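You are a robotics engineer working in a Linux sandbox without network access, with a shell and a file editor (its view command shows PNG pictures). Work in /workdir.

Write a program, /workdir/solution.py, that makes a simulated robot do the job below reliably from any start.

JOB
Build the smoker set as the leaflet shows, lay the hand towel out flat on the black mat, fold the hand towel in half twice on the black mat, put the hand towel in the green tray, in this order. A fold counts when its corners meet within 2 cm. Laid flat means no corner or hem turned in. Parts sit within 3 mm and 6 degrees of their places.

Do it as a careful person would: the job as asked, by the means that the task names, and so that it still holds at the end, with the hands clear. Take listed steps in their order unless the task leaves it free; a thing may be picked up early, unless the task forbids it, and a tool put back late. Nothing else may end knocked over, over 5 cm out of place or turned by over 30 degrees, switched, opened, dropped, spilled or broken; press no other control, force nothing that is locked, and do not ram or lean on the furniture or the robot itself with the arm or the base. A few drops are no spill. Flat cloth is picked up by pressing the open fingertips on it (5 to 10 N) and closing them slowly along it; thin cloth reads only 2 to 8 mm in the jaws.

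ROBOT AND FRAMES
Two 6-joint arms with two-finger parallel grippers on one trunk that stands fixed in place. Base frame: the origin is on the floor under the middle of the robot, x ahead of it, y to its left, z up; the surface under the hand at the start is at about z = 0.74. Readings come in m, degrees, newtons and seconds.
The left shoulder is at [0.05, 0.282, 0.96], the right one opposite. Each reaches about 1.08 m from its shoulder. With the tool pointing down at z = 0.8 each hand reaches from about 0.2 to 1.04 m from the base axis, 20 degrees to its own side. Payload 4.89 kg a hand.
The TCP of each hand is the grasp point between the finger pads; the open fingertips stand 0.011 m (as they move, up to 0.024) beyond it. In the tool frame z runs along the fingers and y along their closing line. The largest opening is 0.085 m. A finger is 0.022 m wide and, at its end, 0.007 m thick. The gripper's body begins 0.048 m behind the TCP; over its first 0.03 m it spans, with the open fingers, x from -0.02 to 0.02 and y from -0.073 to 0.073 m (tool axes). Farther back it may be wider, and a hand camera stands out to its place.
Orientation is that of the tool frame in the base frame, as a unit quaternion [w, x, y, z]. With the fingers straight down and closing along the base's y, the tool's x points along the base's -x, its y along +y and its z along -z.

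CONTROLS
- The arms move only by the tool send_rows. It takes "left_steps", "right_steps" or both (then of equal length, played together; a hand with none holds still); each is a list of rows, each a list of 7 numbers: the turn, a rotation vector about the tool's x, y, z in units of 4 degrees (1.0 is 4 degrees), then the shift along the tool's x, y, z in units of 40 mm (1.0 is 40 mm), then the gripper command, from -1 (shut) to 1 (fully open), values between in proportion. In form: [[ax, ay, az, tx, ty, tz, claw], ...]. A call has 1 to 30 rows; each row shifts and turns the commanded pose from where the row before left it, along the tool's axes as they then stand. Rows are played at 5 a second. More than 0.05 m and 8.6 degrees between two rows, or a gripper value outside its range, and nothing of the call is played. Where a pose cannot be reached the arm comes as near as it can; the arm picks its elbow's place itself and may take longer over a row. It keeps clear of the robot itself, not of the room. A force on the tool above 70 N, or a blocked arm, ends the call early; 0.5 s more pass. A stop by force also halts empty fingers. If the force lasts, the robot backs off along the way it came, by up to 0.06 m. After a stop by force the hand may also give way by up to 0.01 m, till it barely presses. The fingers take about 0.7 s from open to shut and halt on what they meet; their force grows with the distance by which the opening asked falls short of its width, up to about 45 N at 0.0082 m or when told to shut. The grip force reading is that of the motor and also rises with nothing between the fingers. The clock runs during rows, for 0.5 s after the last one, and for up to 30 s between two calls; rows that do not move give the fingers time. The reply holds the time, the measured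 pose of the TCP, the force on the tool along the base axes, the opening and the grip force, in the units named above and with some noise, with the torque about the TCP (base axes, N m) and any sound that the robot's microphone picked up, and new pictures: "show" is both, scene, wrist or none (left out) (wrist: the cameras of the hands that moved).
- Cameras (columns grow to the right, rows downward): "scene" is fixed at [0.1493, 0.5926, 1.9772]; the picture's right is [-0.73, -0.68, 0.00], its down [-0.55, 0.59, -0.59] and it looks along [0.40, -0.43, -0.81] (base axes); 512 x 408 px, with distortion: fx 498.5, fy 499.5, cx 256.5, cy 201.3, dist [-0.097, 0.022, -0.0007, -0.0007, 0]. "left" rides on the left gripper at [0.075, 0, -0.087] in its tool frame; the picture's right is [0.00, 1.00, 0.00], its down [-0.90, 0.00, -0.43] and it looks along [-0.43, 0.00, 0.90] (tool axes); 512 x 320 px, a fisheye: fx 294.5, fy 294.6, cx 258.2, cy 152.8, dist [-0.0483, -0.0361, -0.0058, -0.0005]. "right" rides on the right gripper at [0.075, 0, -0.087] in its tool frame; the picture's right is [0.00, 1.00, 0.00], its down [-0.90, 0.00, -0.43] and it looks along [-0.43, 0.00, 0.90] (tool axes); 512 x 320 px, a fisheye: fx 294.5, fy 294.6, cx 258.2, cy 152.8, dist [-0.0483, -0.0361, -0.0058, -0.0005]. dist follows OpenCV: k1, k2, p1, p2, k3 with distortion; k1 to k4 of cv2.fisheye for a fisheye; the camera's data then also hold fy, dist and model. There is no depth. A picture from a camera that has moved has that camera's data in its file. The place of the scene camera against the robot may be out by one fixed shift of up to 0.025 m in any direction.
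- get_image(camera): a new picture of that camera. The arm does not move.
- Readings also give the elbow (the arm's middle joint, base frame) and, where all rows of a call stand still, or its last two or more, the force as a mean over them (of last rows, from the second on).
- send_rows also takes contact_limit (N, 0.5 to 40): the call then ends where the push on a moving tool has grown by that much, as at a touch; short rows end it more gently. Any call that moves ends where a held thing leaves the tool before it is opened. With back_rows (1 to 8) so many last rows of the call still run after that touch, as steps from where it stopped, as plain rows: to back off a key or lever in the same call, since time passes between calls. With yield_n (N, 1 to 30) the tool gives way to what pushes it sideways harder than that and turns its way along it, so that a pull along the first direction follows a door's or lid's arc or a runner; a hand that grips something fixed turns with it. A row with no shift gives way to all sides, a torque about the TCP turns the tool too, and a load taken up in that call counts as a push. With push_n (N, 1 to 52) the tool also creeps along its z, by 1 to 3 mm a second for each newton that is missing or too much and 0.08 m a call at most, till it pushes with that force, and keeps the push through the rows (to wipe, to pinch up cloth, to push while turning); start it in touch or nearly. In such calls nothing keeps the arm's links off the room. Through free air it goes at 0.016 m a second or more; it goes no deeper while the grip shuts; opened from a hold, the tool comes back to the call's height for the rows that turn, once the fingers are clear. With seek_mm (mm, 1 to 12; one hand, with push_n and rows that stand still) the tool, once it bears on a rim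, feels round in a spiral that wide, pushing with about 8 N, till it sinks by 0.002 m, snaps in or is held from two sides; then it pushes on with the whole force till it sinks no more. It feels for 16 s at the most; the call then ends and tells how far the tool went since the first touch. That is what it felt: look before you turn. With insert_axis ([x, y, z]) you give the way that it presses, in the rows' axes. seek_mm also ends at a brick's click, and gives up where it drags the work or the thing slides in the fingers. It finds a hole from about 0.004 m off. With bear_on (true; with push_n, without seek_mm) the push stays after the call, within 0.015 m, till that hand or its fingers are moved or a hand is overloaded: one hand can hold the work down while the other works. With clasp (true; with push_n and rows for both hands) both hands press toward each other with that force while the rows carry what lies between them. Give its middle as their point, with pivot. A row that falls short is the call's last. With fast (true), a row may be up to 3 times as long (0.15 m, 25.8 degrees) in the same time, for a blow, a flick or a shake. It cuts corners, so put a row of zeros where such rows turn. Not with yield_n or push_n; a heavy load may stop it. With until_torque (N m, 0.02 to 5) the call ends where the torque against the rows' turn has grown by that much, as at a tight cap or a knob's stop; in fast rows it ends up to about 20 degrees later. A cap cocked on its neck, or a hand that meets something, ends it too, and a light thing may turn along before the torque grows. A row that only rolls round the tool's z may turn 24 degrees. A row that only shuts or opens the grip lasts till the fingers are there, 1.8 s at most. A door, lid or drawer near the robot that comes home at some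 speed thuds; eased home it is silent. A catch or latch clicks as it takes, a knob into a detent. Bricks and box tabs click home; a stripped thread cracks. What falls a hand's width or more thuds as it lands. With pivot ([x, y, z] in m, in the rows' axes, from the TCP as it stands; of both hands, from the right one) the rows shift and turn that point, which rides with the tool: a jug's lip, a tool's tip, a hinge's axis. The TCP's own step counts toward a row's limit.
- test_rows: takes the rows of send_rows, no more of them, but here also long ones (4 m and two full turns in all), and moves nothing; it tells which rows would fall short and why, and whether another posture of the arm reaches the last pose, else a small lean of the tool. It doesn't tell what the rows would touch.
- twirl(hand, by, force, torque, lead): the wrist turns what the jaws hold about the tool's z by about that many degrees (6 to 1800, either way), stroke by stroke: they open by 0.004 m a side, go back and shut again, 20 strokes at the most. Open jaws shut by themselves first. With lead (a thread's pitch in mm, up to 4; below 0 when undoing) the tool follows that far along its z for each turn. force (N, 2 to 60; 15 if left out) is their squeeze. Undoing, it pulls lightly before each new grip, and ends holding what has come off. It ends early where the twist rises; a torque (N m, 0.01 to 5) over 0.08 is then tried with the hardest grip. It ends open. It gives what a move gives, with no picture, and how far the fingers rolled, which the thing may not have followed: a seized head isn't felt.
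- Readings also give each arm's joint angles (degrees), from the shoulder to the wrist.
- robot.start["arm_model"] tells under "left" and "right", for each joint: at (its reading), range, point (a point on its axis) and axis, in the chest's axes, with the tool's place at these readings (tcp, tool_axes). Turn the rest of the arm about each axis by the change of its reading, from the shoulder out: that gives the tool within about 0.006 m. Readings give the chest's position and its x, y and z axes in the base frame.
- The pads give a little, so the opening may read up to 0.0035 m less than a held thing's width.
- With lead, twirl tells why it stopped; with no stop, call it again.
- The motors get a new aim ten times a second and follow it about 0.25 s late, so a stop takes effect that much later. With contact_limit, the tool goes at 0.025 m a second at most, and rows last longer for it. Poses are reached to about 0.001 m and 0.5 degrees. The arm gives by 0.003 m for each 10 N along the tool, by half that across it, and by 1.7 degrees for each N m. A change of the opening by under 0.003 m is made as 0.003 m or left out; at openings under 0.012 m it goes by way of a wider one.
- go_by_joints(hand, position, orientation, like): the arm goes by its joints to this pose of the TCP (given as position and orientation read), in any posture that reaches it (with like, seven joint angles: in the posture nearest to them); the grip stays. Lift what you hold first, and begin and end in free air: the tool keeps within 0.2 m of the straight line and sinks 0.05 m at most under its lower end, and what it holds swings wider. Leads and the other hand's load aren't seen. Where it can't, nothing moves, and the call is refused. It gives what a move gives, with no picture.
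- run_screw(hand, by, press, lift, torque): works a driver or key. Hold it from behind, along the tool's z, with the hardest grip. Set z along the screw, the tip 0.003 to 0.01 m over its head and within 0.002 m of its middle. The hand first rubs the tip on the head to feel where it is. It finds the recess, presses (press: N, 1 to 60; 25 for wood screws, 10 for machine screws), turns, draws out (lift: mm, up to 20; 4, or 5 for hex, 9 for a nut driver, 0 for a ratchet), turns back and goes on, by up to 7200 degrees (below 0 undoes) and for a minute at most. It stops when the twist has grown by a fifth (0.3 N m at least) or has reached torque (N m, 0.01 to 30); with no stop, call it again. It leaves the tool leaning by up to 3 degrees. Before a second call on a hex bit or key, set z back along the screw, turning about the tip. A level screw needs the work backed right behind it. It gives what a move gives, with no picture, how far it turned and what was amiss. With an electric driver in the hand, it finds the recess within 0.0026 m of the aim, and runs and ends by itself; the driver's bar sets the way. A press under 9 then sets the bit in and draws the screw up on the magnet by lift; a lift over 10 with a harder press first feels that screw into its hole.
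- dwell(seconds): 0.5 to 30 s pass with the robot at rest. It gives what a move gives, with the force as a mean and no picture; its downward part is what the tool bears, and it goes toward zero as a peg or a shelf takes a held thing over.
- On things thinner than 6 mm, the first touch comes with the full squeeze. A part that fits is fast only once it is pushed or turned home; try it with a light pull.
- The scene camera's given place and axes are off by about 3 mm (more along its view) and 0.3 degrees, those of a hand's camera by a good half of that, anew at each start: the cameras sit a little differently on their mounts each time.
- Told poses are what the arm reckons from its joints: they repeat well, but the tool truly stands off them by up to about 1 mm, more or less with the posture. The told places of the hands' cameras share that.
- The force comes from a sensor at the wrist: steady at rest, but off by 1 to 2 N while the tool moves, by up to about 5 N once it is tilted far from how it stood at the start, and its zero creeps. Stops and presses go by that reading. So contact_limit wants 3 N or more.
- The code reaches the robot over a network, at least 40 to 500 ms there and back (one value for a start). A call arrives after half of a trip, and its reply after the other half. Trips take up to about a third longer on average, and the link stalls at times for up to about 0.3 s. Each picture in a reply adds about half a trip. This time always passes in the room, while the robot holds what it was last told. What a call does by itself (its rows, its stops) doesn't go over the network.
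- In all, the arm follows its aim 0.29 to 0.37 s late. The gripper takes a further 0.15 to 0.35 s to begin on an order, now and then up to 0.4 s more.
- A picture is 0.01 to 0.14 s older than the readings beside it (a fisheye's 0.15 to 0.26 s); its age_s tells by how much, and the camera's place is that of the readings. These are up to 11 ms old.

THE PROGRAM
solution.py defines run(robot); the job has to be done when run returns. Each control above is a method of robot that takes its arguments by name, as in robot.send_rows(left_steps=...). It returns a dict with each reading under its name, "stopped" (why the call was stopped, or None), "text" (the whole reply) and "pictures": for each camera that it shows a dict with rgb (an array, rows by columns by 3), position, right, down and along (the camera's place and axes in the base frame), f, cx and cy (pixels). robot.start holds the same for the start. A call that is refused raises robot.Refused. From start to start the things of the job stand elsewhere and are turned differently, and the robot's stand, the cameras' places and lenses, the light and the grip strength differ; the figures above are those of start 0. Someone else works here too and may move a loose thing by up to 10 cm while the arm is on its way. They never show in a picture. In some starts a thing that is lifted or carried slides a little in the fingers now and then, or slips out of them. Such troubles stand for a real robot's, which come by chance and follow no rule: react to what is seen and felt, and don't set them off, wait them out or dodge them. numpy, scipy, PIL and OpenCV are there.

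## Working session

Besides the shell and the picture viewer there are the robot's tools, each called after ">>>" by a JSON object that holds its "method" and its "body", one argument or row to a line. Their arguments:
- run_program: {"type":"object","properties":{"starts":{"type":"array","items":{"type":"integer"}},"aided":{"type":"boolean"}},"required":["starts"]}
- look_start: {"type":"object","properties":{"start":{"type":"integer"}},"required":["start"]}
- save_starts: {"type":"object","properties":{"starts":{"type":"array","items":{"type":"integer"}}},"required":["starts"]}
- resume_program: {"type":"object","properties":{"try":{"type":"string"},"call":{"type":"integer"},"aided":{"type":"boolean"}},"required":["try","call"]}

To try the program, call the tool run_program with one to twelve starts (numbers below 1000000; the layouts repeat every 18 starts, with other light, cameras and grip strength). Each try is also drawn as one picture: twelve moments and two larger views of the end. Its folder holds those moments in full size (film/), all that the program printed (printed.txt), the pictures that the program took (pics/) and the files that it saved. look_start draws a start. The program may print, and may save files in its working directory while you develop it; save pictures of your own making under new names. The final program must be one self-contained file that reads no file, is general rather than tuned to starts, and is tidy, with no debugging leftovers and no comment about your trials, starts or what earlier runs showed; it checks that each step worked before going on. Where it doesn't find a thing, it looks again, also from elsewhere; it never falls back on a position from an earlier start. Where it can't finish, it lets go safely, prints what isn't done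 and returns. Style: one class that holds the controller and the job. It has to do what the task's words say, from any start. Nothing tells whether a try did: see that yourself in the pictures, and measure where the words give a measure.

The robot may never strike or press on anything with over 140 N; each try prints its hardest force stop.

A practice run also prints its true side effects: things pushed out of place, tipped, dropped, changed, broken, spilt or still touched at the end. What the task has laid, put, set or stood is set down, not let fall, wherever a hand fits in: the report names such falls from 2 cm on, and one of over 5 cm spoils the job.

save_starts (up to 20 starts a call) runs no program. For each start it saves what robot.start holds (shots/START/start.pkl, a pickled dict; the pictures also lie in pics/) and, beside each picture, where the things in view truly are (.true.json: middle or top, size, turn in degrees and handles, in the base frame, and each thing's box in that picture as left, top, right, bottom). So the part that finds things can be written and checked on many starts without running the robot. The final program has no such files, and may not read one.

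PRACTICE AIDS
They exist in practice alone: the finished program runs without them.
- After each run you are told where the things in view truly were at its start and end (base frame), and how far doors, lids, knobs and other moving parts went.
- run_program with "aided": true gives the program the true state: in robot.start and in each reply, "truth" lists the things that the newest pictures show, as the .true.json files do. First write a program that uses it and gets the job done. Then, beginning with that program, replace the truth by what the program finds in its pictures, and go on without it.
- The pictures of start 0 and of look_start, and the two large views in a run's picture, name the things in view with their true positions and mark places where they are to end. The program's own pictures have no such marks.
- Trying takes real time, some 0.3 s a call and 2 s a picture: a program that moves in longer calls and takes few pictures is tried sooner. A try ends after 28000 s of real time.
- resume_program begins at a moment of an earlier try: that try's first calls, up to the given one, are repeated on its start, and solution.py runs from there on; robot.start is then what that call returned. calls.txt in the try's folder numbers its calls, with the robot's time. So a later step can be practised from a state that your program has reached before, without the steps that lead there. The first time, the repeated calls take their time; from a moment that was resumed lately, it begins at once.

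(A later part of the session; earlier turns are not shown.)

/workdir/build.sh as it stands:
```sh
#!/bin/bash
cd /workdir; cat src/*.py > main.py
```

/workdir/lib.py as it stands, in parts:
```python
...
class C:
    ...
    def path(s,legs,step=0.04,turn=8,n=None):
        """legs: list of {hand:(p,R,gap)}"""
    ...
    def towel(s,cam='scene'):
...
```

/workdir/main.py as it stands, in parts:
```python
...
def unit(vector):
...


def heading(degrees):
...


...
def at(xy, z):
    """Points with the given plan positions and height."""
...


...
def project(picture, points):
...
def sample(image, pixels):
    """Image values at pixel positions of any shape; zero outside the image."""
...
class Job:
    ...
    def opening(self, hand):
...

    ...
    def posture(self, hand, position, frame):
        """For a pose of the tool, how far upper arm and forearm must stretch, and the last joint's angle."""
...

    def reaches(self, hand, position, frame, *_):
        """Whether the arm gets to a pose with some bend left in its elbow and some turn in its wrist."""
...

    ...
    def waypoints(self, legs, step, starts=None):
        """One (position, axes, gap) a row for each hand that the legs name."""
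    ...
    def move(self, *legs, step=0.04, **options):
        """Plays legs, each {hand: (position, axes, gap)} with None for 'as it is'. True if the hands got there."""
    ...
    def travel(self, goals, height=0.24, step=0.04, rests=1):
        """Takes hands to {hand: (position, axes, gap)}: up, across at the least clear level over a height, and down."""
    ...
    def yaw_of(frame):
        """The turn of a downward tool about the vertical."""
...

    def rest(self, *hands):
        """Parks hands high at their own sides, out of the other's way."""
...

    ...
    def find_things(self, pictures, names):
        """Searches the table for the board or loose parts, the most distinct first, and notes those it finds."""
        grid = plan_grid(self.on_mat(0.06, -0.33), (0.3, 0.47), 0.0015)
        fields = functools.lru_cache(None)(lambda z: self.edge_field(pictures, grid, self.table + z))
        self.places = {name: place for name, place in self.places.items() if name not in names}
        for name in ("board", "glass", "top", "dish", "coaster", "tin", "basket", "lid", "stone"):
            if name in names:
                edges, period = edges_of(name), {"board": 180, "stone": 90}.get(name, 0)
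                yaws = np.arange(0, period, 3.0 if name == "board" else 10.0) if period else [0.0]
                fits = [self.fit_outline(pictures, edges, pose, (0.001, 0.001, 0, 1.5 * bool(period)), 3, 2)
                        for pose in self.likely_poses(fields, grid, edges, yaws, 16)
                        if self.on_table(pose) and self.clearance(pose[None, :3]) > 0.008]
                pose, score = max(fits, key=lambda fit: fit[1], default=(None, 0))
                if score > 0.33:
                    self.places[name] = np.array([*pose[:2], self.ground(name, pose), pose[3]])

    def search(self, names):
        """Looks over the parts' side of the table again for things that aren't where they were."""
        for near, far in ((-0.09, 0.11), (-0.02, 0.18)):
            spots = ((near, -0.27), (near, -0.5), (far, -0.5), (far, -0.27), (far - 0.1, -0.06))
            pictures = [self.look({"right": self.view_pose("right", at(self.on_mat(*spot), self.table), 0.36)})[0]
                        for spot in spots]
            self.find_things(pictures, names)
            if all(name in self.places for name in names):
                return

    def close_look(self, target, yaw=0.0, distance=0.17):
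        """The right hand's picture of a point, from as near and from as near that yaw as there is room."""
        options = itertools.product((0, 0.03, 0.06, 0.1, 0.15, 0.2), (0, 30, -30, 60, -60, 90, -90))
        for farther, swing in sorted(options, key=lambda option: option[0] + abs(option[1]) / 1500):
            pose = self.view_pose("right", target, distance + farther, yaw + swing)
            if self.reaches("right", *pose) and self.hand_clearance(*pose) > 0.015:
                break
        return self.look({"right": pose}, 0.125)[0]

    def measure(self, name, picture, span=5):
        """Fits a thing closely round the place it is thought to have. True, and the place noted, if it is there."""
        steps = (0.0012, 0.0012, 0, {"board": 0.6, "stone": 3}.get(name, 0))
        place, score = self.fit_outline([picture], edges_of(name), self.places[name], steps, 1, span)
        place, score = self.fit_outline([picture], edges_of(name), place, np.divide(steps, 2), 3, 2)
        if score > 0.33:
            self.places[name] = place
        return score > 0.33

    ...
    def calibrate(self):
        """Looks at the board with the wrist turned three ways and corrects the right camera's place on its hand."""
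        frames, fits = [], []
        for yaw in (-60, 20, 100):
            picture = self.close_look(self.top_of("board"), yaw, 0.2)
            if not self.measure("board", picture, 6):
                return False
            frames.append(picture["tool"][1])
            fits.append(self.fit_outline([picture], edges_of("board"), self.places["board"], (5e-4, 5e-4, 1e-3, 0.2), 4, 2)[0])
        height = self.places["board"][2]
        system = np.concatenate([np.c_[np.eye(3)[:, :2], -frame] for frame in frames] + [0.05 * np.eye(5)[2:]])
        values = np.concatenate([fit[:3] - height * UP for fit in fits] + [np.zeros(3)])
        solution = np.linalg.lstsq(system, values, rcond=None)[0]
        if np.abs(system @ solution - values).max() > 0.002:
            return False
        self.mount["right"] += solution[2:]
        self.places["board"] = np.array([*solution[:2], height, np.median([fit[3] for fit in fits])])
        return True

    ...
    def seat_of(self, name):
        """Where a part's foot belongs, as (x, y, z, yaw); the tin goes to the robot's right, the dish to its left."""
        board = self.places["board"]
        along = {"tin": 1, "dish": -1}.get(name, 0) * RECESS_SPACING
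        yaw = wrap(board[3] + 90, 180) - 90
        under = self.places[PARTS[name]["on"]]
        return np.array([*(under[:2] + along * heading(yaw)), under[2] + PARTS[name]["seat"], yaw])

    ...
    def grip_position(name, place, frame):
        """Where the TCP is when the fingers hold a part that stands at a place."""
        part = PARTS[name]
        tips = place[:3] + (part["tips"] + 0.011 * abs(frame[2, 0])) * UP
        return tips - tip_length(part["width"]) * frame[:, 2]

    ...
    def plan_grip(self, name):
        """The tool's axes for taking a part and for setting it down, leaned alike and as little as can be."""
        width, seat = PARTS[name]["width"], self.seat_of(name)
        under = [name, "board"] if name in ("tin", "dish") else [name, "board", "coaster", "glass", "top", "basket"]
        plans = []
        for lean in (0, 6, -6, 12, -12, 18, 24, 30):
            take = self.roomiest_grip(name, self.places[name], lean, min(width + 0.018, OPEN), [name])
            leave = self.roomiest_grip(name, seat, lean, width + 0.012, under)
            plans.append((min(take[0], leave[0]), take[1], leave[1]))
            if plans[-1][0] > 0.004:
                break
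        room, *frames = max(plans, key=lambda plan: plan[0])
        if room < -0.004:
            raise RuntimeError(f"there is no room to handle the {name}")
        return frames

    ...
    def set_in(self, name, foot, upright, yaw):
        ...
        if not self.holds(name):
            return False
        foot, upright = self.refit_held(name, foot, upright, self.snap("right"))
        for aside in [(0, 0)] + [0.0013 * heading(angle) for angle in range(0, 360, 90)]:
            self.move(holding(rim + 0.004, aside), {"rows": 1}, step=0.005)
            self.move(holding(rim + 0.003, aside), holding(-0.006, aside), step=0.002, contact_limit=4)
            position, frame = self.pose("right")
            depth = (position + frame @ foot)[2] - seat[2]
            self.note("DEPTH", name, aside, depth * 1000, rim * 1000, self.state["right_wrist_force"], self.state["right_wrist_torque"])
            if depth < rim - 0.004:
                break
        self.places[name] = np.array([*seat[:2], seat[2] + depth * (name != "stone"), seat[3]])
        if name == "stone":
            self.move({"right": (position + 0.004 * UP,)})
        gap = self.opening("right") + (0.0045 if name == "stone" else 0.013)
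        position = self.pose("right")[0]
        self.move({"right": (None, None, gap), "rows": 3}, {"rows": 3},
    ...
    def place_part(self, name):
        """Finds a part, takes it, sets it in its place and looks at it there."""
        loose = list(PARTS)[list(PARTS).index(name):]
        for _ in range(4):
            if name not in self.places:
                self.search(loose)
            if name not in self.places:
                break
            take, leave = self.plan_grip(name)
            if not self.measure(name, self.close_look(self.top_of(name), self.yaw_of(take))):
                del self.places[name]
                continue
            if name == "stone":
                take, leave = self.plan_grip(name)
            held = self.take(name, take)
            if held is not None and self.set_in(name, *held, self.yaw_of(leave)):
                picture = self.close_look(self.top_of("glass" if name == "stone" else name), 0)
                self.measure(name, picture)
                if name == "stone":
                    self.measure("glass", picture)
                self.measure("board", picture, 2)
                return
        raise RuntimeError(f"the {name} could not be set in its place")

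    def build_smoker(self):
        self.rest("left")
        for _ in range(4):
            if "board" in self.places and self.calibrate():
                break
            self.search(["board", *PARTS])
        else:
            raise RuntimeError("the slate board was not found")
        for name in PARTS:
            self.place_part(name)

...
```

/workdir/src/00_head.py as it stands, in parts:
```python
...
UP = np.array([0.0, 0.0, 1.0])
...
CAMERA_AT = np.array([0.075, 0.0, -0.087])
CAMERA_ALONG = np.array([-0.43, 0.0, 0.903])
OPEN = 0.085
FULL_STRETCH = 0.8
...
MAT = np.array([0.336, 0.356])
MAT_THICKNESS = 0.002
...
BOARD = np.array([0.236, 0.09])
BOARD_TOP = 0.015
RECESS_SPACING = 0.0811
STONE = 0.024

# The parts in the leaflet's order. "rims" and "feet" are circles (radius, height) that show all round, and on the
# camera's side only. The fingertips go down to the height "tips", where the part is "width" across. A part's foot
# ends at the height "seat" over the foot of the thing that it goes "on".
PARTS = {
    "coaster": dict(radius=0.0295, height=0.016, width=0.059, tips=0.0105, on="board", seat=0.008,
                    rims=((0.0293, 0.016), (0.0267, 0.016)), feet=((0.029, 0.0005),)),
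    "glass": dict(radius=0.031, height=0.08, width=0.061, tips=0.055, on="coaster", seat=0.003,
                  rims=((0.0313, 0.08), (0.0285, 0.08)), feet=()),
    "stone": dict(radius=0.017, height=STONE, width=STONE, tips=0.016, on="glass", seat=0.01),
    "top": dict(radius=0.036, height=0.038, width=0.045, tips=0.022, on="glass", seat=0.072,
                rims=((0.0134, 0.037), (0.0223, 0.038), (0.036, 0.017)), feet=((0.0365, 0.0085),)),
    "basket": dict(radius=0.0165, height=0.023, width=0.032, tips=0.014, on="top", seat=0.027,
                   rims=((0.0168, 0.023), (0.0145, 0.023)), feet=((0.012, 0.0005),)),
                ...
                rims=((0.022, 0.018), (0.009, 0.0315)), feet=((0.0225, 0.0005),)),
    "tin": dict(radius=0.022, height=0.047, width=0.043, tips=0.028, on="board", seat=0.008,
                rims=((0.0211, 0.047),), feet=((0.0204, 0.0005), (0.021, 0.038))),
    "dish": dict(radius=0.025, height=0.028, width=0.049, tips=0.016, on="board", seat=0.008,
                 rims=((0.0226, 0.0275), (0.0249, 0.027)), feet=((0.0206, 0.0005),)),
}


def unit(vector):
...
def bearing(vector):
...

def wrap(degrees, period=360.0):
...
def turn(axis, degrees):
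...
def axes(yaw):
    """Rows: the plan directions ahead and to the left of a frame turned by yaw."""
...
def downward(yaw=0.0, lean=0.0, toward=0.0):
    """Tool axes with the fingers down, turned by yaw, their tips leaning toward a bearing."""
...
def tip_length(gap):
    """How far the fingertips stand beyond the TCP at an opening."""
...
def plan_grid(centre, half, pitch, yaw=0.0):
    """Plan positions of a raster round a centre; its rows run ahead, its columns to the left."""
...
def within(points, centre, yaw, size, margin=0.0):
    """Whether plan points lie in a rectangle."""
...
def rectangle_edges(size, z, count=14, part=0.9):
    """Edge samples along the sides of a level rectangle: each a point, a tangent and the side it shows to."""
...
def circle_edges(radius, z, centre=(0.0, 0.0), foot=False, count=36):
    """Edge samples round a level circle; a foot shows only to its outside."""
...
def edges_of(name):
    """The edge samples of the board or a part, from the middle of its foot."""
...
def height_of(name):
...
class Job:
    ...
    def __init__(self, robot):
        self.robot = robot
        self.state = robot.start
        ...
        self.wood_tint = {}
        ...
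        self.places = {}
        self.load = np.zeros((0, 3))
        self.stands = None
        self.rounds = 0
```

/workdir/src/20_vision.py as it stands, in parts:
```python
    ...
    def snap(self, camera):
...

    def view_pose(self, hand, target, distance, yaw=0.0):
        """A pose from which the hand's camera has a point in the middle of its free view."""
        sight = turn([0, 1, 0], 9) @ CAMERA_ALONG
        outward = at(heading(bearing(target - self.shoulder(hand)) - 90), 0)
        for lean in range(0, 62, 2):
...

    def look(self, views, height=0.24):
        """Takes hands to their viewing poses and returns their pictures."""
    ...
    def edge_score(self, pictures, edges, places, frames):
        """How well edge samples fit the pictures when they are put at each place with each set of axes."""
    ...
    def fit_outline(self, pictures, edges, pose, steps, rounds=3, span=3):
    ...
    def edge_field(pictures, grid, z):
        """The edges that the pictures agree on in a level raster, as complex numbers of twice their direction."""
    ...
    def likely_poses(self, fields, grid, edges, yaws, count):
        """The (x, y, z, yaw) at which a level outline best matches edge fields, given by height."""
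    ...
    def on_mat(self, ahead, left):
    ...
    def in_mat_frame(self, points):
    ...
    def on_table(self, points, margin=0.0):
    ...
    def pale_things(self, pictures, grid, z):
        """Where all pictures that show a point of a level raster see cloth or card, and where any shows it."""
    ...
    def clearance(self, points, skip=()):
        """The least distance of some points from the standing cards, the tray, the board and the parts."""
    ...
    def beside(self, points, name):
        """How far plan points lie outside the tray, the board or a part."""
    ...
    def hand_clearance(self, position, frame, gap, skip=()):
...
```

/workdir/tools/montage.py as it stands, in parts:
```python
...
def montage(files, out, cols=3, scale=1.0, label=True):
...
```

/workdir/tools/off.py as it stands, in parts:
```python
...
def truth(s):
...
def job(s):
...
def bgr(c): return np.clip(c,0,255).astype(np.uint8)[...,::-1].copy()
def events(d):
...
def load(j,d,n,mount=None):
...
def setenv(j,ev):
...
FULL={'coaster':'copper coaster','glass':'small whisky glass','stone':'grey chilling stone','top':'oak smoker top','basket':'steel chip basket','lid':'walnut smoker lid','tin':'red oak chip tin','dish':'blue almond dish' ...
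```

```bash
cd /workdir && cat tools/t9.py | head -40; cat tools/dry.py | head -70
```

```text
from off import *
tiles=[]
for d in sorted(glob.glob('/workdir/runs/009_start*')):
    s=int(d.split('start')[1]); j=job(s); T=truth(s); t=T[FULL['tin']]
    ids=[int(f[-7:-4]) for f in sorted(glob.glob(d+'/p*.pkl'))][1:22]
    az=np.arange(0,360,1.5)+t['yaw']; z=np.arange(47,0,-0.5)/1000
    rad=heading(az).T; P=at(np.broadcast_to(np.array(t['centre'][:2])+0.0205*rad,(len(z),len(az),2)),0.74+z[:,None]+0*az)
    acc=np.zeros(P.shape); w=np.zeros(P.shape[:2])
    for n in ids:
        p=load(j,d,n)
        if p['camera']!='right': continue
        u=project(p,P); f=(unit(p['position']-P)[...,:2]*rad).sum(-1)/np.linalg.norm(p['position']-P,axis=-1)
        k=(np.clip(f,0,None)*(sample(p['clear'],u)>0.99))**4
        acc+=sample(p['colour'],u)*k[...,None]; w+=k
    im=bgr(acc/(w[...,None]+1e-3)); im[:, ::60]=(0,255,0); tiles.append(im)
montage(tiles,'/workdir/view/b.png',4)
j=job(0); d='/workdir/runs/009_start0'; p=load(j,d,11); a=cv2.resize(bgr(p['rgb'])[150:320,240:470][::-1,::-1],None,fx=4.17,fy=4.17,interpolation=cv2.INTER_CUBIC)
b=cv2.imread('/workdir/view/b.png'); cv2.imwrite('/workdir/view/a.png',np.concatenate([b[:,:959],a[:,:959]]))
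"""kinematic dry run with a fake robot: replays stored survey, then fakes measurements"""
from off import *
import dev,os,time
os.chdir('/tmp')
class Fake:
    Refused=Exception
    def __init__(s,start): s.start=start; s.st={k:v for k,v in start.items() if k!='pictures'}; s.t=0
    def send_rows(s,**k):
        st=dict(s.st); st['stopped']=None
        for h in HANDS:
            if h+'_steps' in k:
                w,x,y,z=st[h+'_orientation']; R=Rotation.from_quat([x,y,z,w]); p=np.array(st[h+'_position'])
                for r in k[h+'_steps']:
                    assert np.linalg.norm(r[:3])*4<=8.6 and np.linalg.norm(r[3:6])*0.04<=0.05,r
                    p=p+R.apply(np.array(r[3:6])*0.04); R=R*Rotation.from_rotvec(np.radians(np.array(r[:3])*4))
                    a,b=s.j.posture(h,p,R.as_matrix())
                    if a>0.812 or abs(b)>174: print('LIMIT',h,p,a,b)
                x,y,z,w=R.as_quat(); st[h+'_orientation']=[w,x,y,z]; st[h+'_position']=p; st[h+'_finger_gap']=max((r[6]+1)/2*OPEN,s.width if r[6]==-1 else 0); n=len(k[h+'_steps'])
        s.t+=n*0.2+0.8; s.st=st; return st
class J(Job):
    def snap(s,c): return {'tool':s.pose(c)}
    def measure(s,*a): return True
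    def calibrate(s):
        for yaw in(-60,20,100): p=s.close_look(s.top_of('board'),yaw,0.2); print(round(s.yaw_of(p['tool'][1])),round(p['tool'][0][2]-0.74,2),end=' | ')
        return True
    def refit_held(s,n,f,u,p): return f,u
    def plan_grip(s,name):
        r=super().plan_grip(name); s.robot.width=PARTS[name]['width']; print(name,[(round(s.yaw_of(f)),round(np.degrees(f[2,0]))) for f in r],end=' '); return r
for s in (0,1,2,3,5,6,7,9,10,12,14,16):
    d=f'/workdir/runs/007_start{s}'; j0=job(s); f=Fake(j0.state); j=J(f); f.j=j; ev=events(d)[0]; setenv(j,ev); j.mount={h:np.zeros(3) for h in HANDS}
    P=[load(j,d,n,np.zeros(3)) for n in (5,7,9,11)]; f.st=j.state; t0=time.time()
    A=[load(j,d,n,np.zeros(3)) for n in range(2,12)]; j.stands=None; j.find_things(P,['board']); j.find_stands(A); j.find_things(P,PARTS); T=truth(s); print('\n',np.round(j.stands[1][100:300:8],2))
    print('\n',s,[round(1000*np.linalg.norm(j.places[n][:2]-T[FULL[n]]['centre'][:2])) if n in j.places else None for n in FULL])
    j.build_smoker(); print('sim',round(f.t),'cpu',round(time.time()-t0))
```

```bash
cd /workdir/tools && cat > /tmp/q.py <<'EOF'
import sys; sys.path.insert(0,'/workdir/tools')
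from off import *
acc=0;w=0
for d in sorted(glob.glob('/workdir/runs/009_start*')):
    s=int(d.split('start')[1]); j=job(s); T=truth(s); t=T[FULL['tin']]
    ids=[int(f[-7:-4]) for f in sorted(glob.glob(d+'/p*.pkl'))][1:22]
    az=np.arange(0,360,0.5)+t['yaw']; z=np.arange(47,0,-0.25)/1000
    rad=heading(az).T; P=at(np.broadcast_to(np.array(t['centre'][:2])+0.0207*rad,(len(z),len(az),2)),t['foot_top_z'][0]+z[:,None]+0*az)
    for n in ids:
        p=load(j,d,n)
        if p['camera']!='right': continue
        u=project(p,P); f=(unit(p['position']-P)[...,:2]*rad).sum(-1)/np.linalg.norm(p['position']-P,axis=-1)
        k=(np.clip(f,0,None)*(sample(p['clear'],u)>0.99))**4
        acc=acc+sample(p['colour'],u)*k[...,None]; w=w+k
A=acc/(w[...,None]+1e-3); im=bgr(A); im[:, ::180]=(0,255,0); cv2.imwrite('/tmp/a.png',cv2.resize(im,None,fx=1.5,fy=1.5))
L=np.log(A+4); red=(L[...,0]-L[...,1])
print(np.round(red[(z>0.016)&(z<0.028)].mean(0)[::8],2).tolist()); print(np.round(red[::6,400:680].mean(1),2).tolist())
EOF
python3 /tmp/q.py
```

```text
[0.14, 0.14, 0.15, 0.19, 0.31, 0.5, 0.75, 1.03, 1.22, 1.29, 1.3, 1.29, 1.27, 1.25, 1.24, 1.22, 1.21, 1.21, 1.22, 1.22, 1.23, 1.23, 1.25, 1.24, 1.23, 1.23, 1.24, 1.25, 1.27, 1.29, 1.32, 1.34, 1.35, 1.36, 1.4, 1.4, 1.39, 1.27, 0.94, 0.45, 0.23, 0.17, 0.14, 0.14, 0.13, 0.14, 0.14, 0.14, 0.14, 0.14, 0.13, 0.13, 0.13, 0.13, 0.13, 0.13, 0.13, 0.17, 0.18, 0.18, 0.18, 0.18, 0.19, 0.18, 0.18, 0.17, 0.17, 0.17, 0.17, 0.17, 0.18, 0.18, 0.18, 0.17, 0.17, 0.17, 0.16, 0.16, 0.15, 0.15, 0.15, 0.14, 0.14, 0.13, 0.13, 0.13, 0.13, 0.14, 0.13, 0.13]
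[0.1, 0.15, 0.19, 0.24, 0.32, 0.47, 0.68, 0.86, 0.9, 0.76, 0.53, 0.34, 0.24, 0.19, 0.17, 0.16, 0.16, 0.15, 0.15, 0.15, 0.15, 0.17, 0.23, 0.33, 0.48, 0.68, 0.86, 0.95, 0.92, 0.81, 0.65, 0.49]
```

View /tmp/a.png

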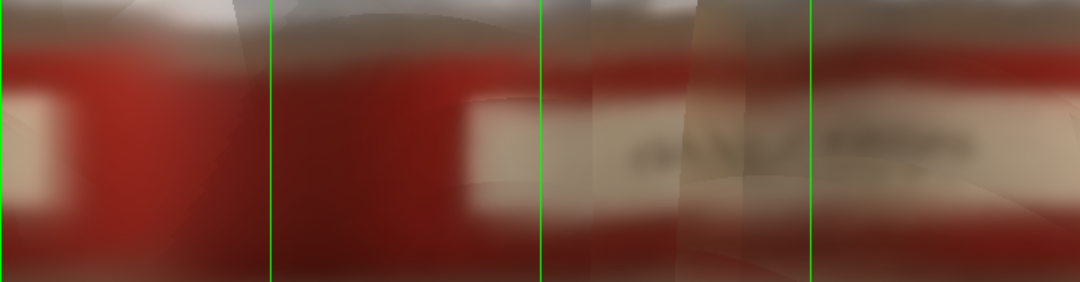

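```bash
cd /workdir && cp -r src src_v1 && python3 - <<'EOF'
import re
p='src/00_head.py'; s=open(p).read()
s=s.replace('''# ends at the height "seat" over the foot of the thing that it goes "on".''','''# ends at the height "seat" over the foot of the thing that it goes "on". One that isn't round has a "period" of turn.''')
s=s.replace('on="coaster", seat=0.003','on="coaster", seat=0.004').replace('tips=0.016, on="glass", seat=0.01)','tips=0.0185, on="glass", seat=0.012, period=90)').replace('on="top", seat=0.027','on="top", seat=0.026')
s=s.replace('tips=0.028, on="board", seat=0.008,','tips=0.028, on="board", seat=0.008, period=360,')
s=s.replace('STONE = 0.024\n','STONE = 0.024\nSTONE_DROP = 0.0195\nTIN_PLAIN_SIDE = 133\n')
s=s.replace('        self.load = np.zeros((0, 3))\n','        self.seated = []\n        self.load = np.zeros((0, 3))\n')
open(p,'w').write(s)
p='src/20_vision.py'; s=open(p).read()
s=s.replace('''    def view_pose(self, hand, target, distance, yaw=0.0):
        """A pose from which the hand's camera has a point in the middle of its free view."""
        sight = turn([0, 1, 0], 9) @ CAMERA_ALONG
''','''    def view_pose(self, hand, target, distance, yaw=0.0, slant=16.5):
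        """A pose from which the hand's camera sees a point, its sight slanted that far from the fingers' way."""
        sight = turn([0, 1, 0], -slant) @ UP
''')
open(p,'w').write(s)
s=open('src/00_head.py').read().replace('CAMERA_ALONG = np.array([-0.43, 0.0, 0.903])\n',''); open('src/00_head.py','w').write(s)
EOF
cat > src/30_parts.py <<'EOF'

    # ------------------------------------------------------------------ finding the board and the parts

    def ground(self, name, place):
        """The height of a loose thing's middle: on the board, on the table, on the mat, or half on each."""
        if name in PARTS and "board" in self.places and self.beside(place, "board") < 0:
            return self.top_of("board")[2]
        inside = -(np.abs(self.in_mat_frame(place)) - MAT / 2).max()
        reach = BOARD[0] / 2 if name == "board" else 0.7 * PARTS[name]["radius"]
        if inside < -reach:
            return self.table
        return self.table + MAT_THICKNESS * min(1.0, reach / max(reach - inside, 1e-6))

    def top_of(self, name):
        return self.places[name][:3] + height_of(name) * UP

    def seat_of(self, name):
        """Where a part's foot belongs, as (x, y, z, yaw); the tin goes to the robot's right, the dish to its left."""
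        board = self.places["board"]
        along = {"tin": 1, "dish": -1}.get(name, 0) * RECESS_SPACING
        yaw = wrap(board[3] + 90, 180) - 90
        under = self.places[PARTS[name]["on"]]
        return np.array([*(under[:2] + along * heading(yaw)), under[2] + PARTS[name]["seat"], yaw])

    def follow_board(self):
        """Takes the parts that are in their seats to be there, wherever the board now is."""
        for name in self.seated:
            self.places[name] = self.seat_of(name)

    def find_things(self, pictures, names):
        """Searches the table for the board or loose parts, the most distinct first, and notes those it finds."""
        grid = plan_grid(self.on_mat(0.06, -0.33), (0.3, 0.47), 0.0015)
        fields = functools.lru_cache(None)(lambda z: self.edge_field(pictures, grid, self.table + z))
        for name in [*names, *(self.seated if "board" in names else ())]:
            self.places.pop(name, None)
        for base, name in itertools.product((0, BOARD_TOP), SEARCH_ORDER):
            if name not in names or name in self.places or (base and "board" not in self.places):
                continue
            edges, period = edges_of(name), {"board": 180, "stone": 90}.get(name, 0)
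            yaws = np.arange(0, period, 3.0 if name == "board" else 10.0) if period else [0.0]
            poses = [pose + [0, 0, base, 0]
                     for pose in self.likely_poses(lambda z: fields(round(z + base, 4)), grid, edges, yaws, 16)]
            fits = [self.fit_outline(pictures, edges, pose, (0.001, 0.001, 0, 1.5 * bool(period)), 3, 2) for pose in poses
                    if self.on_table(pose) and abs(self.ground(name, pose) - pose[2]) < 0.005
                    and self.clearance(pose[None, :3], ["board"] if base else []) > 0.008]
            pose, score = max(fits, key=lambda fit: fit[1], default=(None, 0))
            if score > (0.24 if name == "board" and self.seated else 0.33):
                self.places[name] = np.array([*pose[:2], self.ground(name, pose), pose[3]])
                if name == "board":
                    self.follow_board()

    def search(self, names):
        """Looks over the parts' side of the table again for things that aren't where they were."""
        for near, far in ((-0.09, 0.11), (-0.02, 0.18)):
            spots = ((near, -0.27), (near, -0.5), (far, -0.5), (far, -0.27), (far - 0.1, -0.06))
            pictures = [self.look({"right": self.view_pose("right", at(self.on_mat(*spot), self.table), 0.36)})[0]
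                        for spot in spots]
            self.find_things(pictures, names)
            if all(name in self.places for name in names):
                return

    def close_look(self, target, yaw=0.0, distance=0.17, slant=16.5):
        """The right hand's picture of a point, from as near and from as near that yaw as there is room."""
        options = itertools.product((0, 0.03, 0.06, 0.1, 0.15, 0.2), (0, 30, -30, 60, -60, 90, -90))
        for farther, swing in sorted(options, key=lambda option: option[0] + abs(option[1]) / 600):
            pose = self.view_pose("right", target, distance + farther, yaw + swing, slant)
            if self.reaches("right", *pose) and self.hand_clearance(*pose) > 0.015:
                break
        return self.look({"right": pose}, 0.125)[0]

    def visible_edges(self, name, pictures):
        """The edge samples of a thing that no part hides from any of the cameras."""
        edges, place = edges_of(name), self.places[name]
        points = place[:3] + edges[:, 0] @ turn(UP, place[3]).T
        hidden = np.zeros(len(edges), bool)
        for picture, other in itertools.product(pictures, PARTS.keys() & self.places.keys() - {name}):
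            if (name, other) != ("stone", "glass"):
                rays = points + (picture["position"] - points) * np.linspace(0.01, 0.8, 40)[:, None, None]
                level = (rays[..., 2] > self.places[other][2]) & (rays[..., 2] < self.top_of(other)[2])
                hidden |= (level & (self.beside(rays, other) < 0) & (points[:, 2] < self.top_of(other)[2] - 0.003)).any(0)
        return edges[~hidden] if hidden.mean() < 0.8 else edges

    def measure(self, name, pictures, span=5, any_height=False):
        """Fits a thing closely round the place it is thought to have. True, and the place noted, if it is there."""
        edges = self.visible_edges(name, pictures)
        steps = (0.0012, 0.0012, 0.002 * any_height, {"board": 0.6, "stone": 3}.get(name, 0))
        place, score = self.fit_outline(pictures, edges, self.places[name], steps, 1, span)
        place, score = self.fit_outline(pictures, edges, place, np.divide(steps, 2), 3, 2)
        if score > 0.3:
            self.places[name] = place
        return score > 0.3

    def calibrate(self):
        """Looks at the board with the wrist turned three ways and corrects the right camera's place on its hand."""
        frames, fits = [], []
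        for yaw in (-60, 20, 100):
            picture = self.close_look(self.top_of("board"), yaw, 0.2)
            if not self.measure("board", [picture], 6):
                return False
            frames.append(picture["tool"][1])
            fits.append(self.fit_outline([picture], self.visible_edges("board", [picture]), self.places["board"],
                                         (5e-4, 5e-4, 1e-3, 0.2), 4, 2)[0])
        height = self.places["board"][2]
        system = np.concatenate([np.c_[np.eye(3)[:, :2], -frame] for frame in frames] + [0.05 * np.eye(5)[2:]])
        values = np.concatenate([fit[:3] - height * UP for fit in fits] + [np.zeros(3)])
        solution = np.linalg.lstsq(system, values, rcond=None)[0]
        if np.abs(system @ solution - values).max() > 0.002:
            return False
        self.mount["right"] += solution[2:]
        self.places["board"] = np.array([*solution[:2], height, np.median([fit[3] for fit in fits])])
        self.follow_board()
        return True

    def locate_board(self):
        """Makes sure of the board's place, searching for it if need be."""
        for _ in range(4):
            if "board" in self.places and self.calibrate():
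                return
            self.search(["board", *(name for name in PARTS if name not in self.seated)])
        raise RuntimeError("the slate board was not found")

    def read_tin(self):
        """Looks at the tin's side from all round and notes its turn; its plain red side is its back."""
        place = self.places["tin"]
        radial = heading(np.arange(360.0)).T
        side = at(np.broadcast_to(place[:2] + 0.0207 * radial, (5, 360, 2)), place[2] + np.linspace(0.018, 0.026, 5)[:, None])
        redness, weight = np.zeros((2, 360))
        for yaw in (-120, 0, 120):
            picture = self.close_look(place[:3] + 0.022 * UP, yaw, 0.2, 42)
            pixels, sight = project(picture, side), picture["position"] - side
            rays = side + sight * np.linspace(0.1, 0.8, 15)[:, None, None, None]
            free = np.all([(self.beside(rays, name) > 0) | (rays[..., 2] > self.top_of(name)[2]) for name in self.seated], (0, 1))
            facing = np.clip((unit(sight)[..., :2] * radial).sum(-1) - 0.1, 0, 1) ** 2
            facing *= free & (sample(picture["clear"], pixels) > 0.99)
            colour = np.log(sample(picture["colour"], pixels) + 4)
            redness += (facing * np.clip((colour[..., 0] - colour[..., 1] - 0.62) / 0.3, -1, 1)).sum(0)
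            weight += facing.sum(0)
        plain = ndimage.uniform_filter1d(redness / (weight + 0.02), TIN_PLAIN_SIDE, mode="wrap")
        place[3] = wrap(ndimage.gaussian_filter1d(plain, 3, mode="wrap").argmax() - 90.0)

    # ------------------------------------------------------------------ building the smoker set

    @staticmethod
    def grip_position(name, place, frame):
        """Where the TCP is when the fingers hold a part that stands at a place."""
        part = PARTS[name]
        tips = place[:3] + (part["tips"] + 0.011 * abs(frame[2, 0])) * UP
        return tips - tip_length(part["width"]) * frame[:, 2]

    def grips_round(self, name, place, lean, gap, skip):
        """For every ten degrees round a part at a place, the tool's axes and the room that they leave."""
        frames = [downward(yaw, lean, yaw) for yaw in place[3] + np.arange(0, 360, 10)]
        rooms = np.full(len(frames), -1.0)
        for index, frame in enumerate(frames):
            position = self.grip_position(name, place, frame)
            if self.reaches("right", position, frame) and self.reaches("right", position + 0.05 * UP, frame):
                room = min(self.hand_clearance(position + rise * UP, frame, gap, skip) for rise in (0, 0.025, 0.05))
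                rooms[index] = min(room, 0.02) - abs(self.posture("right", position, frame)[1]) / 100000
        return frames, rooms

    def plan_grip(self, name):
        """The tool's axes for taking a part and for setting it down: with room, turning it right, leaning least."""
        width, seat = PARTS[name]["width"], self.seat_of(name)
        tower = [] if name in ("tin", "dish") else self.seated
        under = [name, "board", *tower] if self.beside(self.places[name], "board") < 0 else [name]
        tens = np.arange(0, 360, 10)
        unturned = np.abs(wrap(tens[:, None] - tens, PARTS[name].get("period", 10)))
        plans = []
        for lean in (0, 6, -6, 12, -12, 18, 24, 30):
            takes, take_rooms = self.grips_round(name, self.places[name], lean, min(width + 0.018, OPEN), under)
            leaves, leave_rooms = self.grips_round(name, seat, lean, width + 0.012, [name, "board", *tower])
            if name == "stone":
                take_rooms[tens % 90 > 0] = -1
            room = np.minimum.outer(take_rooms, leave_rooms)
            worth = np.where(room > 0.003, 0.5, 0) + room + 0.1 * np.add.outer(take_rooms, leave_rooms) - unturned / 1000
            pair = np.unravel_index(worth.argmax(), worth.shape)
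            plans.append((worth[pair], room[pair], takes[pair[0]], leaves[pair[1]]))
            if room[pair] > 0.003 and unturned[pair] == 0:
                break
        _, room, *frames = max(plans, key=lambda plan: plan[0])
        if room < -0.004:
            raise RuntimeError(f"there is no room to handle the {name}")
        return frames

    def take(self, name, frame):
        """Grips a part. Returns its foot and axes in the tool frame, or None."""
        part, place = PARTS[name], self.places[name]
        position, gap = self.grip_position(name, place, frame), min(part["width"] + 0.018, OPEN)
        above = position + (part["height"] - part["tips"] + 0.008) * UP
        if not self.travel({"right": (above, frame, gap)}, above[2] - self.table + 0.01):
            return None
        if self.move({"right": (position, frame)}, step=0.005, contact_limit=5):
            self.move({"right": (position, frame, 0.0), "rows": 4}, {"rows": 4})
        if not self.holds(name):
            self.move({"right": (None, None, gap), "rows": 3}, {"rows": 4}, {"right": (above + 0.02 * UP,)}, step=0.015)
            return None
        position, frame = self.pose("right")
        del self.places[name]
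        return frame.T @ (place[:3] - position) * [1, 0, 1], frame.T @ turn(UP, self.yaw_of(frame))

    def holds(self, name):
        return self.gap["right"] == 0 and abs(self.opening("right") - PARTS[name]["width"]) < 0.0045

    @staticmethod
    def holding(grip, point, yaw):
        """The right hand's pose with the foot of what it holds at a point."""
        foot, upright = grip
        frame = turn(UP, yaw) @ upright.T
        return point[:3] - frame @ foot, frame

    def carry(self, name, grip, place, yaw):
        """Takes a held part to above a place, as low over all things as it may be if it slides in the fingers."""
        part, (foot, upright) = PARTS[name], grip
        headroom = max(0.012, part["height"] - part["tips"] + 0.004)
        rings = [circle_edges(part["radius"] * size, 0.008 - headroom, count=12)[:, 0] for size in (0.4, 1)]
        self.load = foot + np.concatenate(rings) @ upright.T
        start, held = self.pose("right")
        goal, frame = self.holding(grip, at(place, self.table + headroom), yaw)
        start = (at(start, goal[2]), held, 0.0)
        way = [start] + self.waypoints([{"right": (goal, frame)}], 0.015, {"right": start})["right"]
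        rises = [next((rise for rise in np.arange(0, 0.25, 0.004)
                       if self.hand_clearance(position + rise * UP, frame, part["width"]) > 0.0079), 0.25)
                 for position, frame, _ in way]
        self.load = self.load[:0]
        levels = ndimage.maximum_filter1d(rises, 5)
        levels[0] = max(levels[0], self.pose("right")[0][2] + 0.012 - goal[2])
        legs = [{"right": (position + level * UP, frame)} for (position, frame, _), level in zip(way, levels)]
        return (self.move({**legs[0], "step": 0.008}, {"rows": 1}, *legs[1:], {"rows": 2}, step=0.02)
                and self.holds(name))

    def slide_of(self, name, grip):
        """How far the camera shows a held part to have slid down between the fingers."""
        picture = self.snap("right")
        (position, frame), (foot, upright) = picture["tool"], grip
        slides = np.arange(-0.002, PARTS[name]["height"] - PARTS[name]["tips"], 0.0005)
        feet = position + (foot - slides[:, None] * upright[:, 2]) @ frame.T
        places = feet[:, None] + np.linspace(-0.002, 0.002, 9)[:, None] * frame[:, 0]
        scores = self.edge_score([picture], edges_of(name), places, frame @ upright).max(1)
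        self.note("SLIDE", name, slides[scores.argmax()] * 1000, scores.max(), scores[slides < 0.002].max())
        return slides[scores.argmax()] if scores.max() > max(0.3, scores[slides < 0.002].max() + 0.12) else 0.0

    def lower(self, name, grip, place, yaw, rim):
        """Lowers a held part past a rim of some height until it stands at a place. True if it got down there."""
        for aside in [(0, 0)] + [0.0013 * heading(angle) for angle in range(0, 360, 90)]:
            high, low = ({"right": self.holding(grip, place[:3] + at(aside, rise), yaw)} for rise in (rim + 0.004, -0.005))
            if self.move(high, {"rows": 1}, step=0.005, contact_limit=4):
                self.move(low, step=0.002, contact_limit=4)
            if not self.holds(name):
                return False
            position, frame = self.pose("right")
            short = (position + frame @ grip[0])[2] - place[2]
            self.note("DEPTH", name, aside, short * 1000, rim * 1000, self.state["right_wrist_force"], self.state["right_wrist_torque"])
            if short < 0.003 or short - self.slide_of(name, grip) < 0.003:
                return True
            self.move({"right": (position + 0.004 * UP,)})
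        return False

    def lower_stone(self, grip, place, yaw):
        """Lowers the stone as deep into the glass as the fingers fit. True if it got there."""
        position, frame = self.holding(grip, place[:3] + STONE_DROP * UP, yaw)
        self.move({"right": (position + 0.05 * UP, frame)}, {"rows": 1}, {"right": (position, frame)}, step=0.004, contact_limit=4)
        return self.pose("right")[0][2] < position[2] + 0.004

    def release(self, name, deep=False):
        """Opens the fingers a little and draws them up off a part; deep in the glass they narrow again first."""
        part = PARTS[name]
        gap, position = part["width"] + (0.0045 if deep else 0.013), self.pose("right")[0]
        self.move({"right": (None, None, gap)}, {"rows": 5})
        if self.opening("right") < gap - 0.002:
            self.move({"rows": 4, "right": ()})
        if deep:
            self.move({"right": (None, None, 0.02)}, {"rows": 4})
        rise = 0.045 if deep else part["height"] - part["tips"] + 0.012
        self.move({"right": (position + rise * UP,)}, step=0.008)

    def set_in(self, name, grip, origin, yaw):
        """Sets a held part in its seat or, failing that, back where it came from. True if it went to its seat."""
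        origin_yaw, seat = self.yaw_of(self.pose("right")[1]), self.seat_of(name)
        rim = self.top_of("basket" if name == "lid" else PARTS[name]["on"])[2] - seat[2]
        arrived = self.carry(name, grip, seat, yaw)
        board = self.places["board"]
        if arrived and self.measure("board", [self.snap("right")], 3):
            moved = self.places["board"] - board
            if np.linalg.norm(moved[:2]) < 0.0025 and abs(moved[3]) < 1.5:
                self.places["board"] = board
                if self.lower_stone(grip, seat, yaw) if name == "stone" else self.lower(name, grip, seat, yaw, rim):
                    self.places[name] = seat
                    self.release(name, name == "stone")
                    return True
        if self.holds(name) and self.carry(name, grip, origin, origin_yaw):
            self.lower(name, grip, origin, origin_yaw, 0.0)
        if self.holds(name):
            self.places[name] = origin
        self.release(name)
        return False

    def sits_right(self, name, tolerance):
        """Looks at a part in its seat from two sides. True if it is there, at the right height and turned right."""
        pictures = [self.close_look(self.top_of("glass" if name == "stone" else name), yaw) for yaw in (55, -55)]
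        if name in ("coaster", "tin", "dish"):
            self.measure("board", pictures, 2)
        if name == "stone":
            self.measure("glass", pictures, 3)
        if not self.measure(name, pictures, 6, name != "stone"):
            del self.places[name]
            return False
        if name == "tin":
            self.read_tin()
        error = self.places[name] - self.seat_of(name)
        self.note("SITS", name, error[:3] * 1000, wrap(error[3], PARTS[name].get("period", 1)))
        if name == "stone":
            return True
        if max(np.linalg.norm(error[:2]), abs(error[2])) > tolerance:
            return False
        self.places[name][2] -= error[2]
        return name != "tin" or abs(wrap(error[3])) < 4

    def note(self, *_):
        pass

    def place_part(self, name):
        """Finds a part, takes it and sets it in its place, until it is seen to sit there."""
        loose = [other for other in PARTS if other not in self.seated]
        fresh = True
        for attempt in range(7):
            if name not in self.places:
                self.search(loose)
                fresh = True
            if name not in self.places:
                break
            if fresh:
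                picture = self.close_look(self.top_of(name), self.yaw_of(self.plan_grip(name)[0]))
                if not self.measure(name, [picture]):
                    del self.places[name]
                    continue
                if name == "tin":
                    self.read_tin()
            origin = self.places[name]
            take, leave = self.plan_grip(name)
            grip = self.take(name, take)
            fresh = grip is None or not self.set_in(name, grip, origin, self.yaw_of(leave))
            if fresh and grip is not None:
                self.locate_board()
                if name not in self.places:
                    self.places[name] = self.seat_of(name)
                    fresh = False
            if not fresh and self.sits_right(name, 0.0022 + 0.0002 * attempt):
                self.seated.append(name)
                return
        raise RuntimeError(f"the {name} could not be set in its place")

    def clear_mat(self):
        """Pushes the finished set off the mat, if it lies on it, with the fingertips against the board's end."""
        for _ in range(3):
            board = self.places["board"]
            away = heading(self.mat_yaw - 90 + wrap(board[3] - self.mat_yaw + 90, 180))
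            outline = board[:2] + rectangle_edges(BOARD, 0, part=1)[:, 0, :2] @ axes(board[3])
            if not within(outline, self.mat, self.mat_yaw, MAT, -0.004).any():
                return
            distance = next(shift for shift in np.arange(0, 0.5, 0.002)
                            if not within(outline + shift * away, self.mat, self.mat_yaw, MAT, 0.004).any())
            frame, gap = downward(bearing(away)), 0.05
            start = at(board[:2] - away * (BOARD[0] / 2 + 0.021), self.table + 0.006 + tip_length(gap))
            self.travel({"right": (start + 0.04 * UP, frame, gap)}, 0.2)
            if self.move({"right": (start,)}, step=0.005, contact_limit=5):
                self.move({"right": (start + at(away, 0) * (distance + 0.01),)}, step=0.004, contact_limit=20)
            end = self.pose("right")[0]
            self.move({"right": (end - at(away, 0) * 0.012,)}, {"right": (end + at(-0.012 * away, 0.04),)}, step=0.012)
            board[:2] += away * max(0, (end - start)[:2] @ away - 0.01)
            board[2] = self.ground("board", board)
            self.follow_board()
            self.locate_board()
        raise RuntimeError("the board could not be moved off the mat")

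    def build_smoker(self):
        self.rest("left")
        self.locate_board()
        for name in PARTS:
            self.place_part(name)
        self.clear_mat()
EOF
python3 - <<'EOF'
p='/workdir/src/00_head.py'; s=open(p).read()
s=s.replace('''feet=((0.0206, 0.0005),)),
}
''','''feet=((0.0206, 0.0005),)),
}
SEARCH_ORDER = ("board", "glass", "top", "dish", "coaster", "tin", "basket", "lid", "stone")
''')
open(p,'w').write(s)
EOF
./build.sh; python3 -c "import main"
```

```text
(no output)
```

```bash
cd /workdir && grep -h "NOT THERE" runs/007_start5/log.txt | head -3; cat > /tmp/q.py <<'EOF'
import sys; sys.path.insert(0,'/workdir/tools')
from off import *
ims=[]
for s,ns,k in ((5,(21,22),2),(14,(37,38),None)):
    d=f'runs/007_start{s}'; j=job(s); ev=[e for e in events(d) if e['tag']=='towel' and max(e['pics'])<ns[0]][-1]; setenv(j,ev); j.places={}
    P=[load(j,d,n) for n in ns]; towel=ev['towel']
    grid = plan_grid(towel["centre"], 0.22, 0.002)
    pale, shown = j.pale_things(P, grid, j.table + 0.008)
    for p in P: ims.append(bgr(p['rgb']*(0.5+0.5*p['clear'][...,None])))
    im=np.dstack([pale*255,shown*100,shown*0]).astype(np.uint8); cv2.polylines(im,[((towel["outline"] - grid[0, 0])[:, ::-1] / 0.002).astype(np.int32)],True,(0,0,255)); ims.append(im[::-1,::-1])
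montage(ims,'/tmp/a.png',3)
EOF
python3 /tmp/q.py
```

```text
(no output)
```

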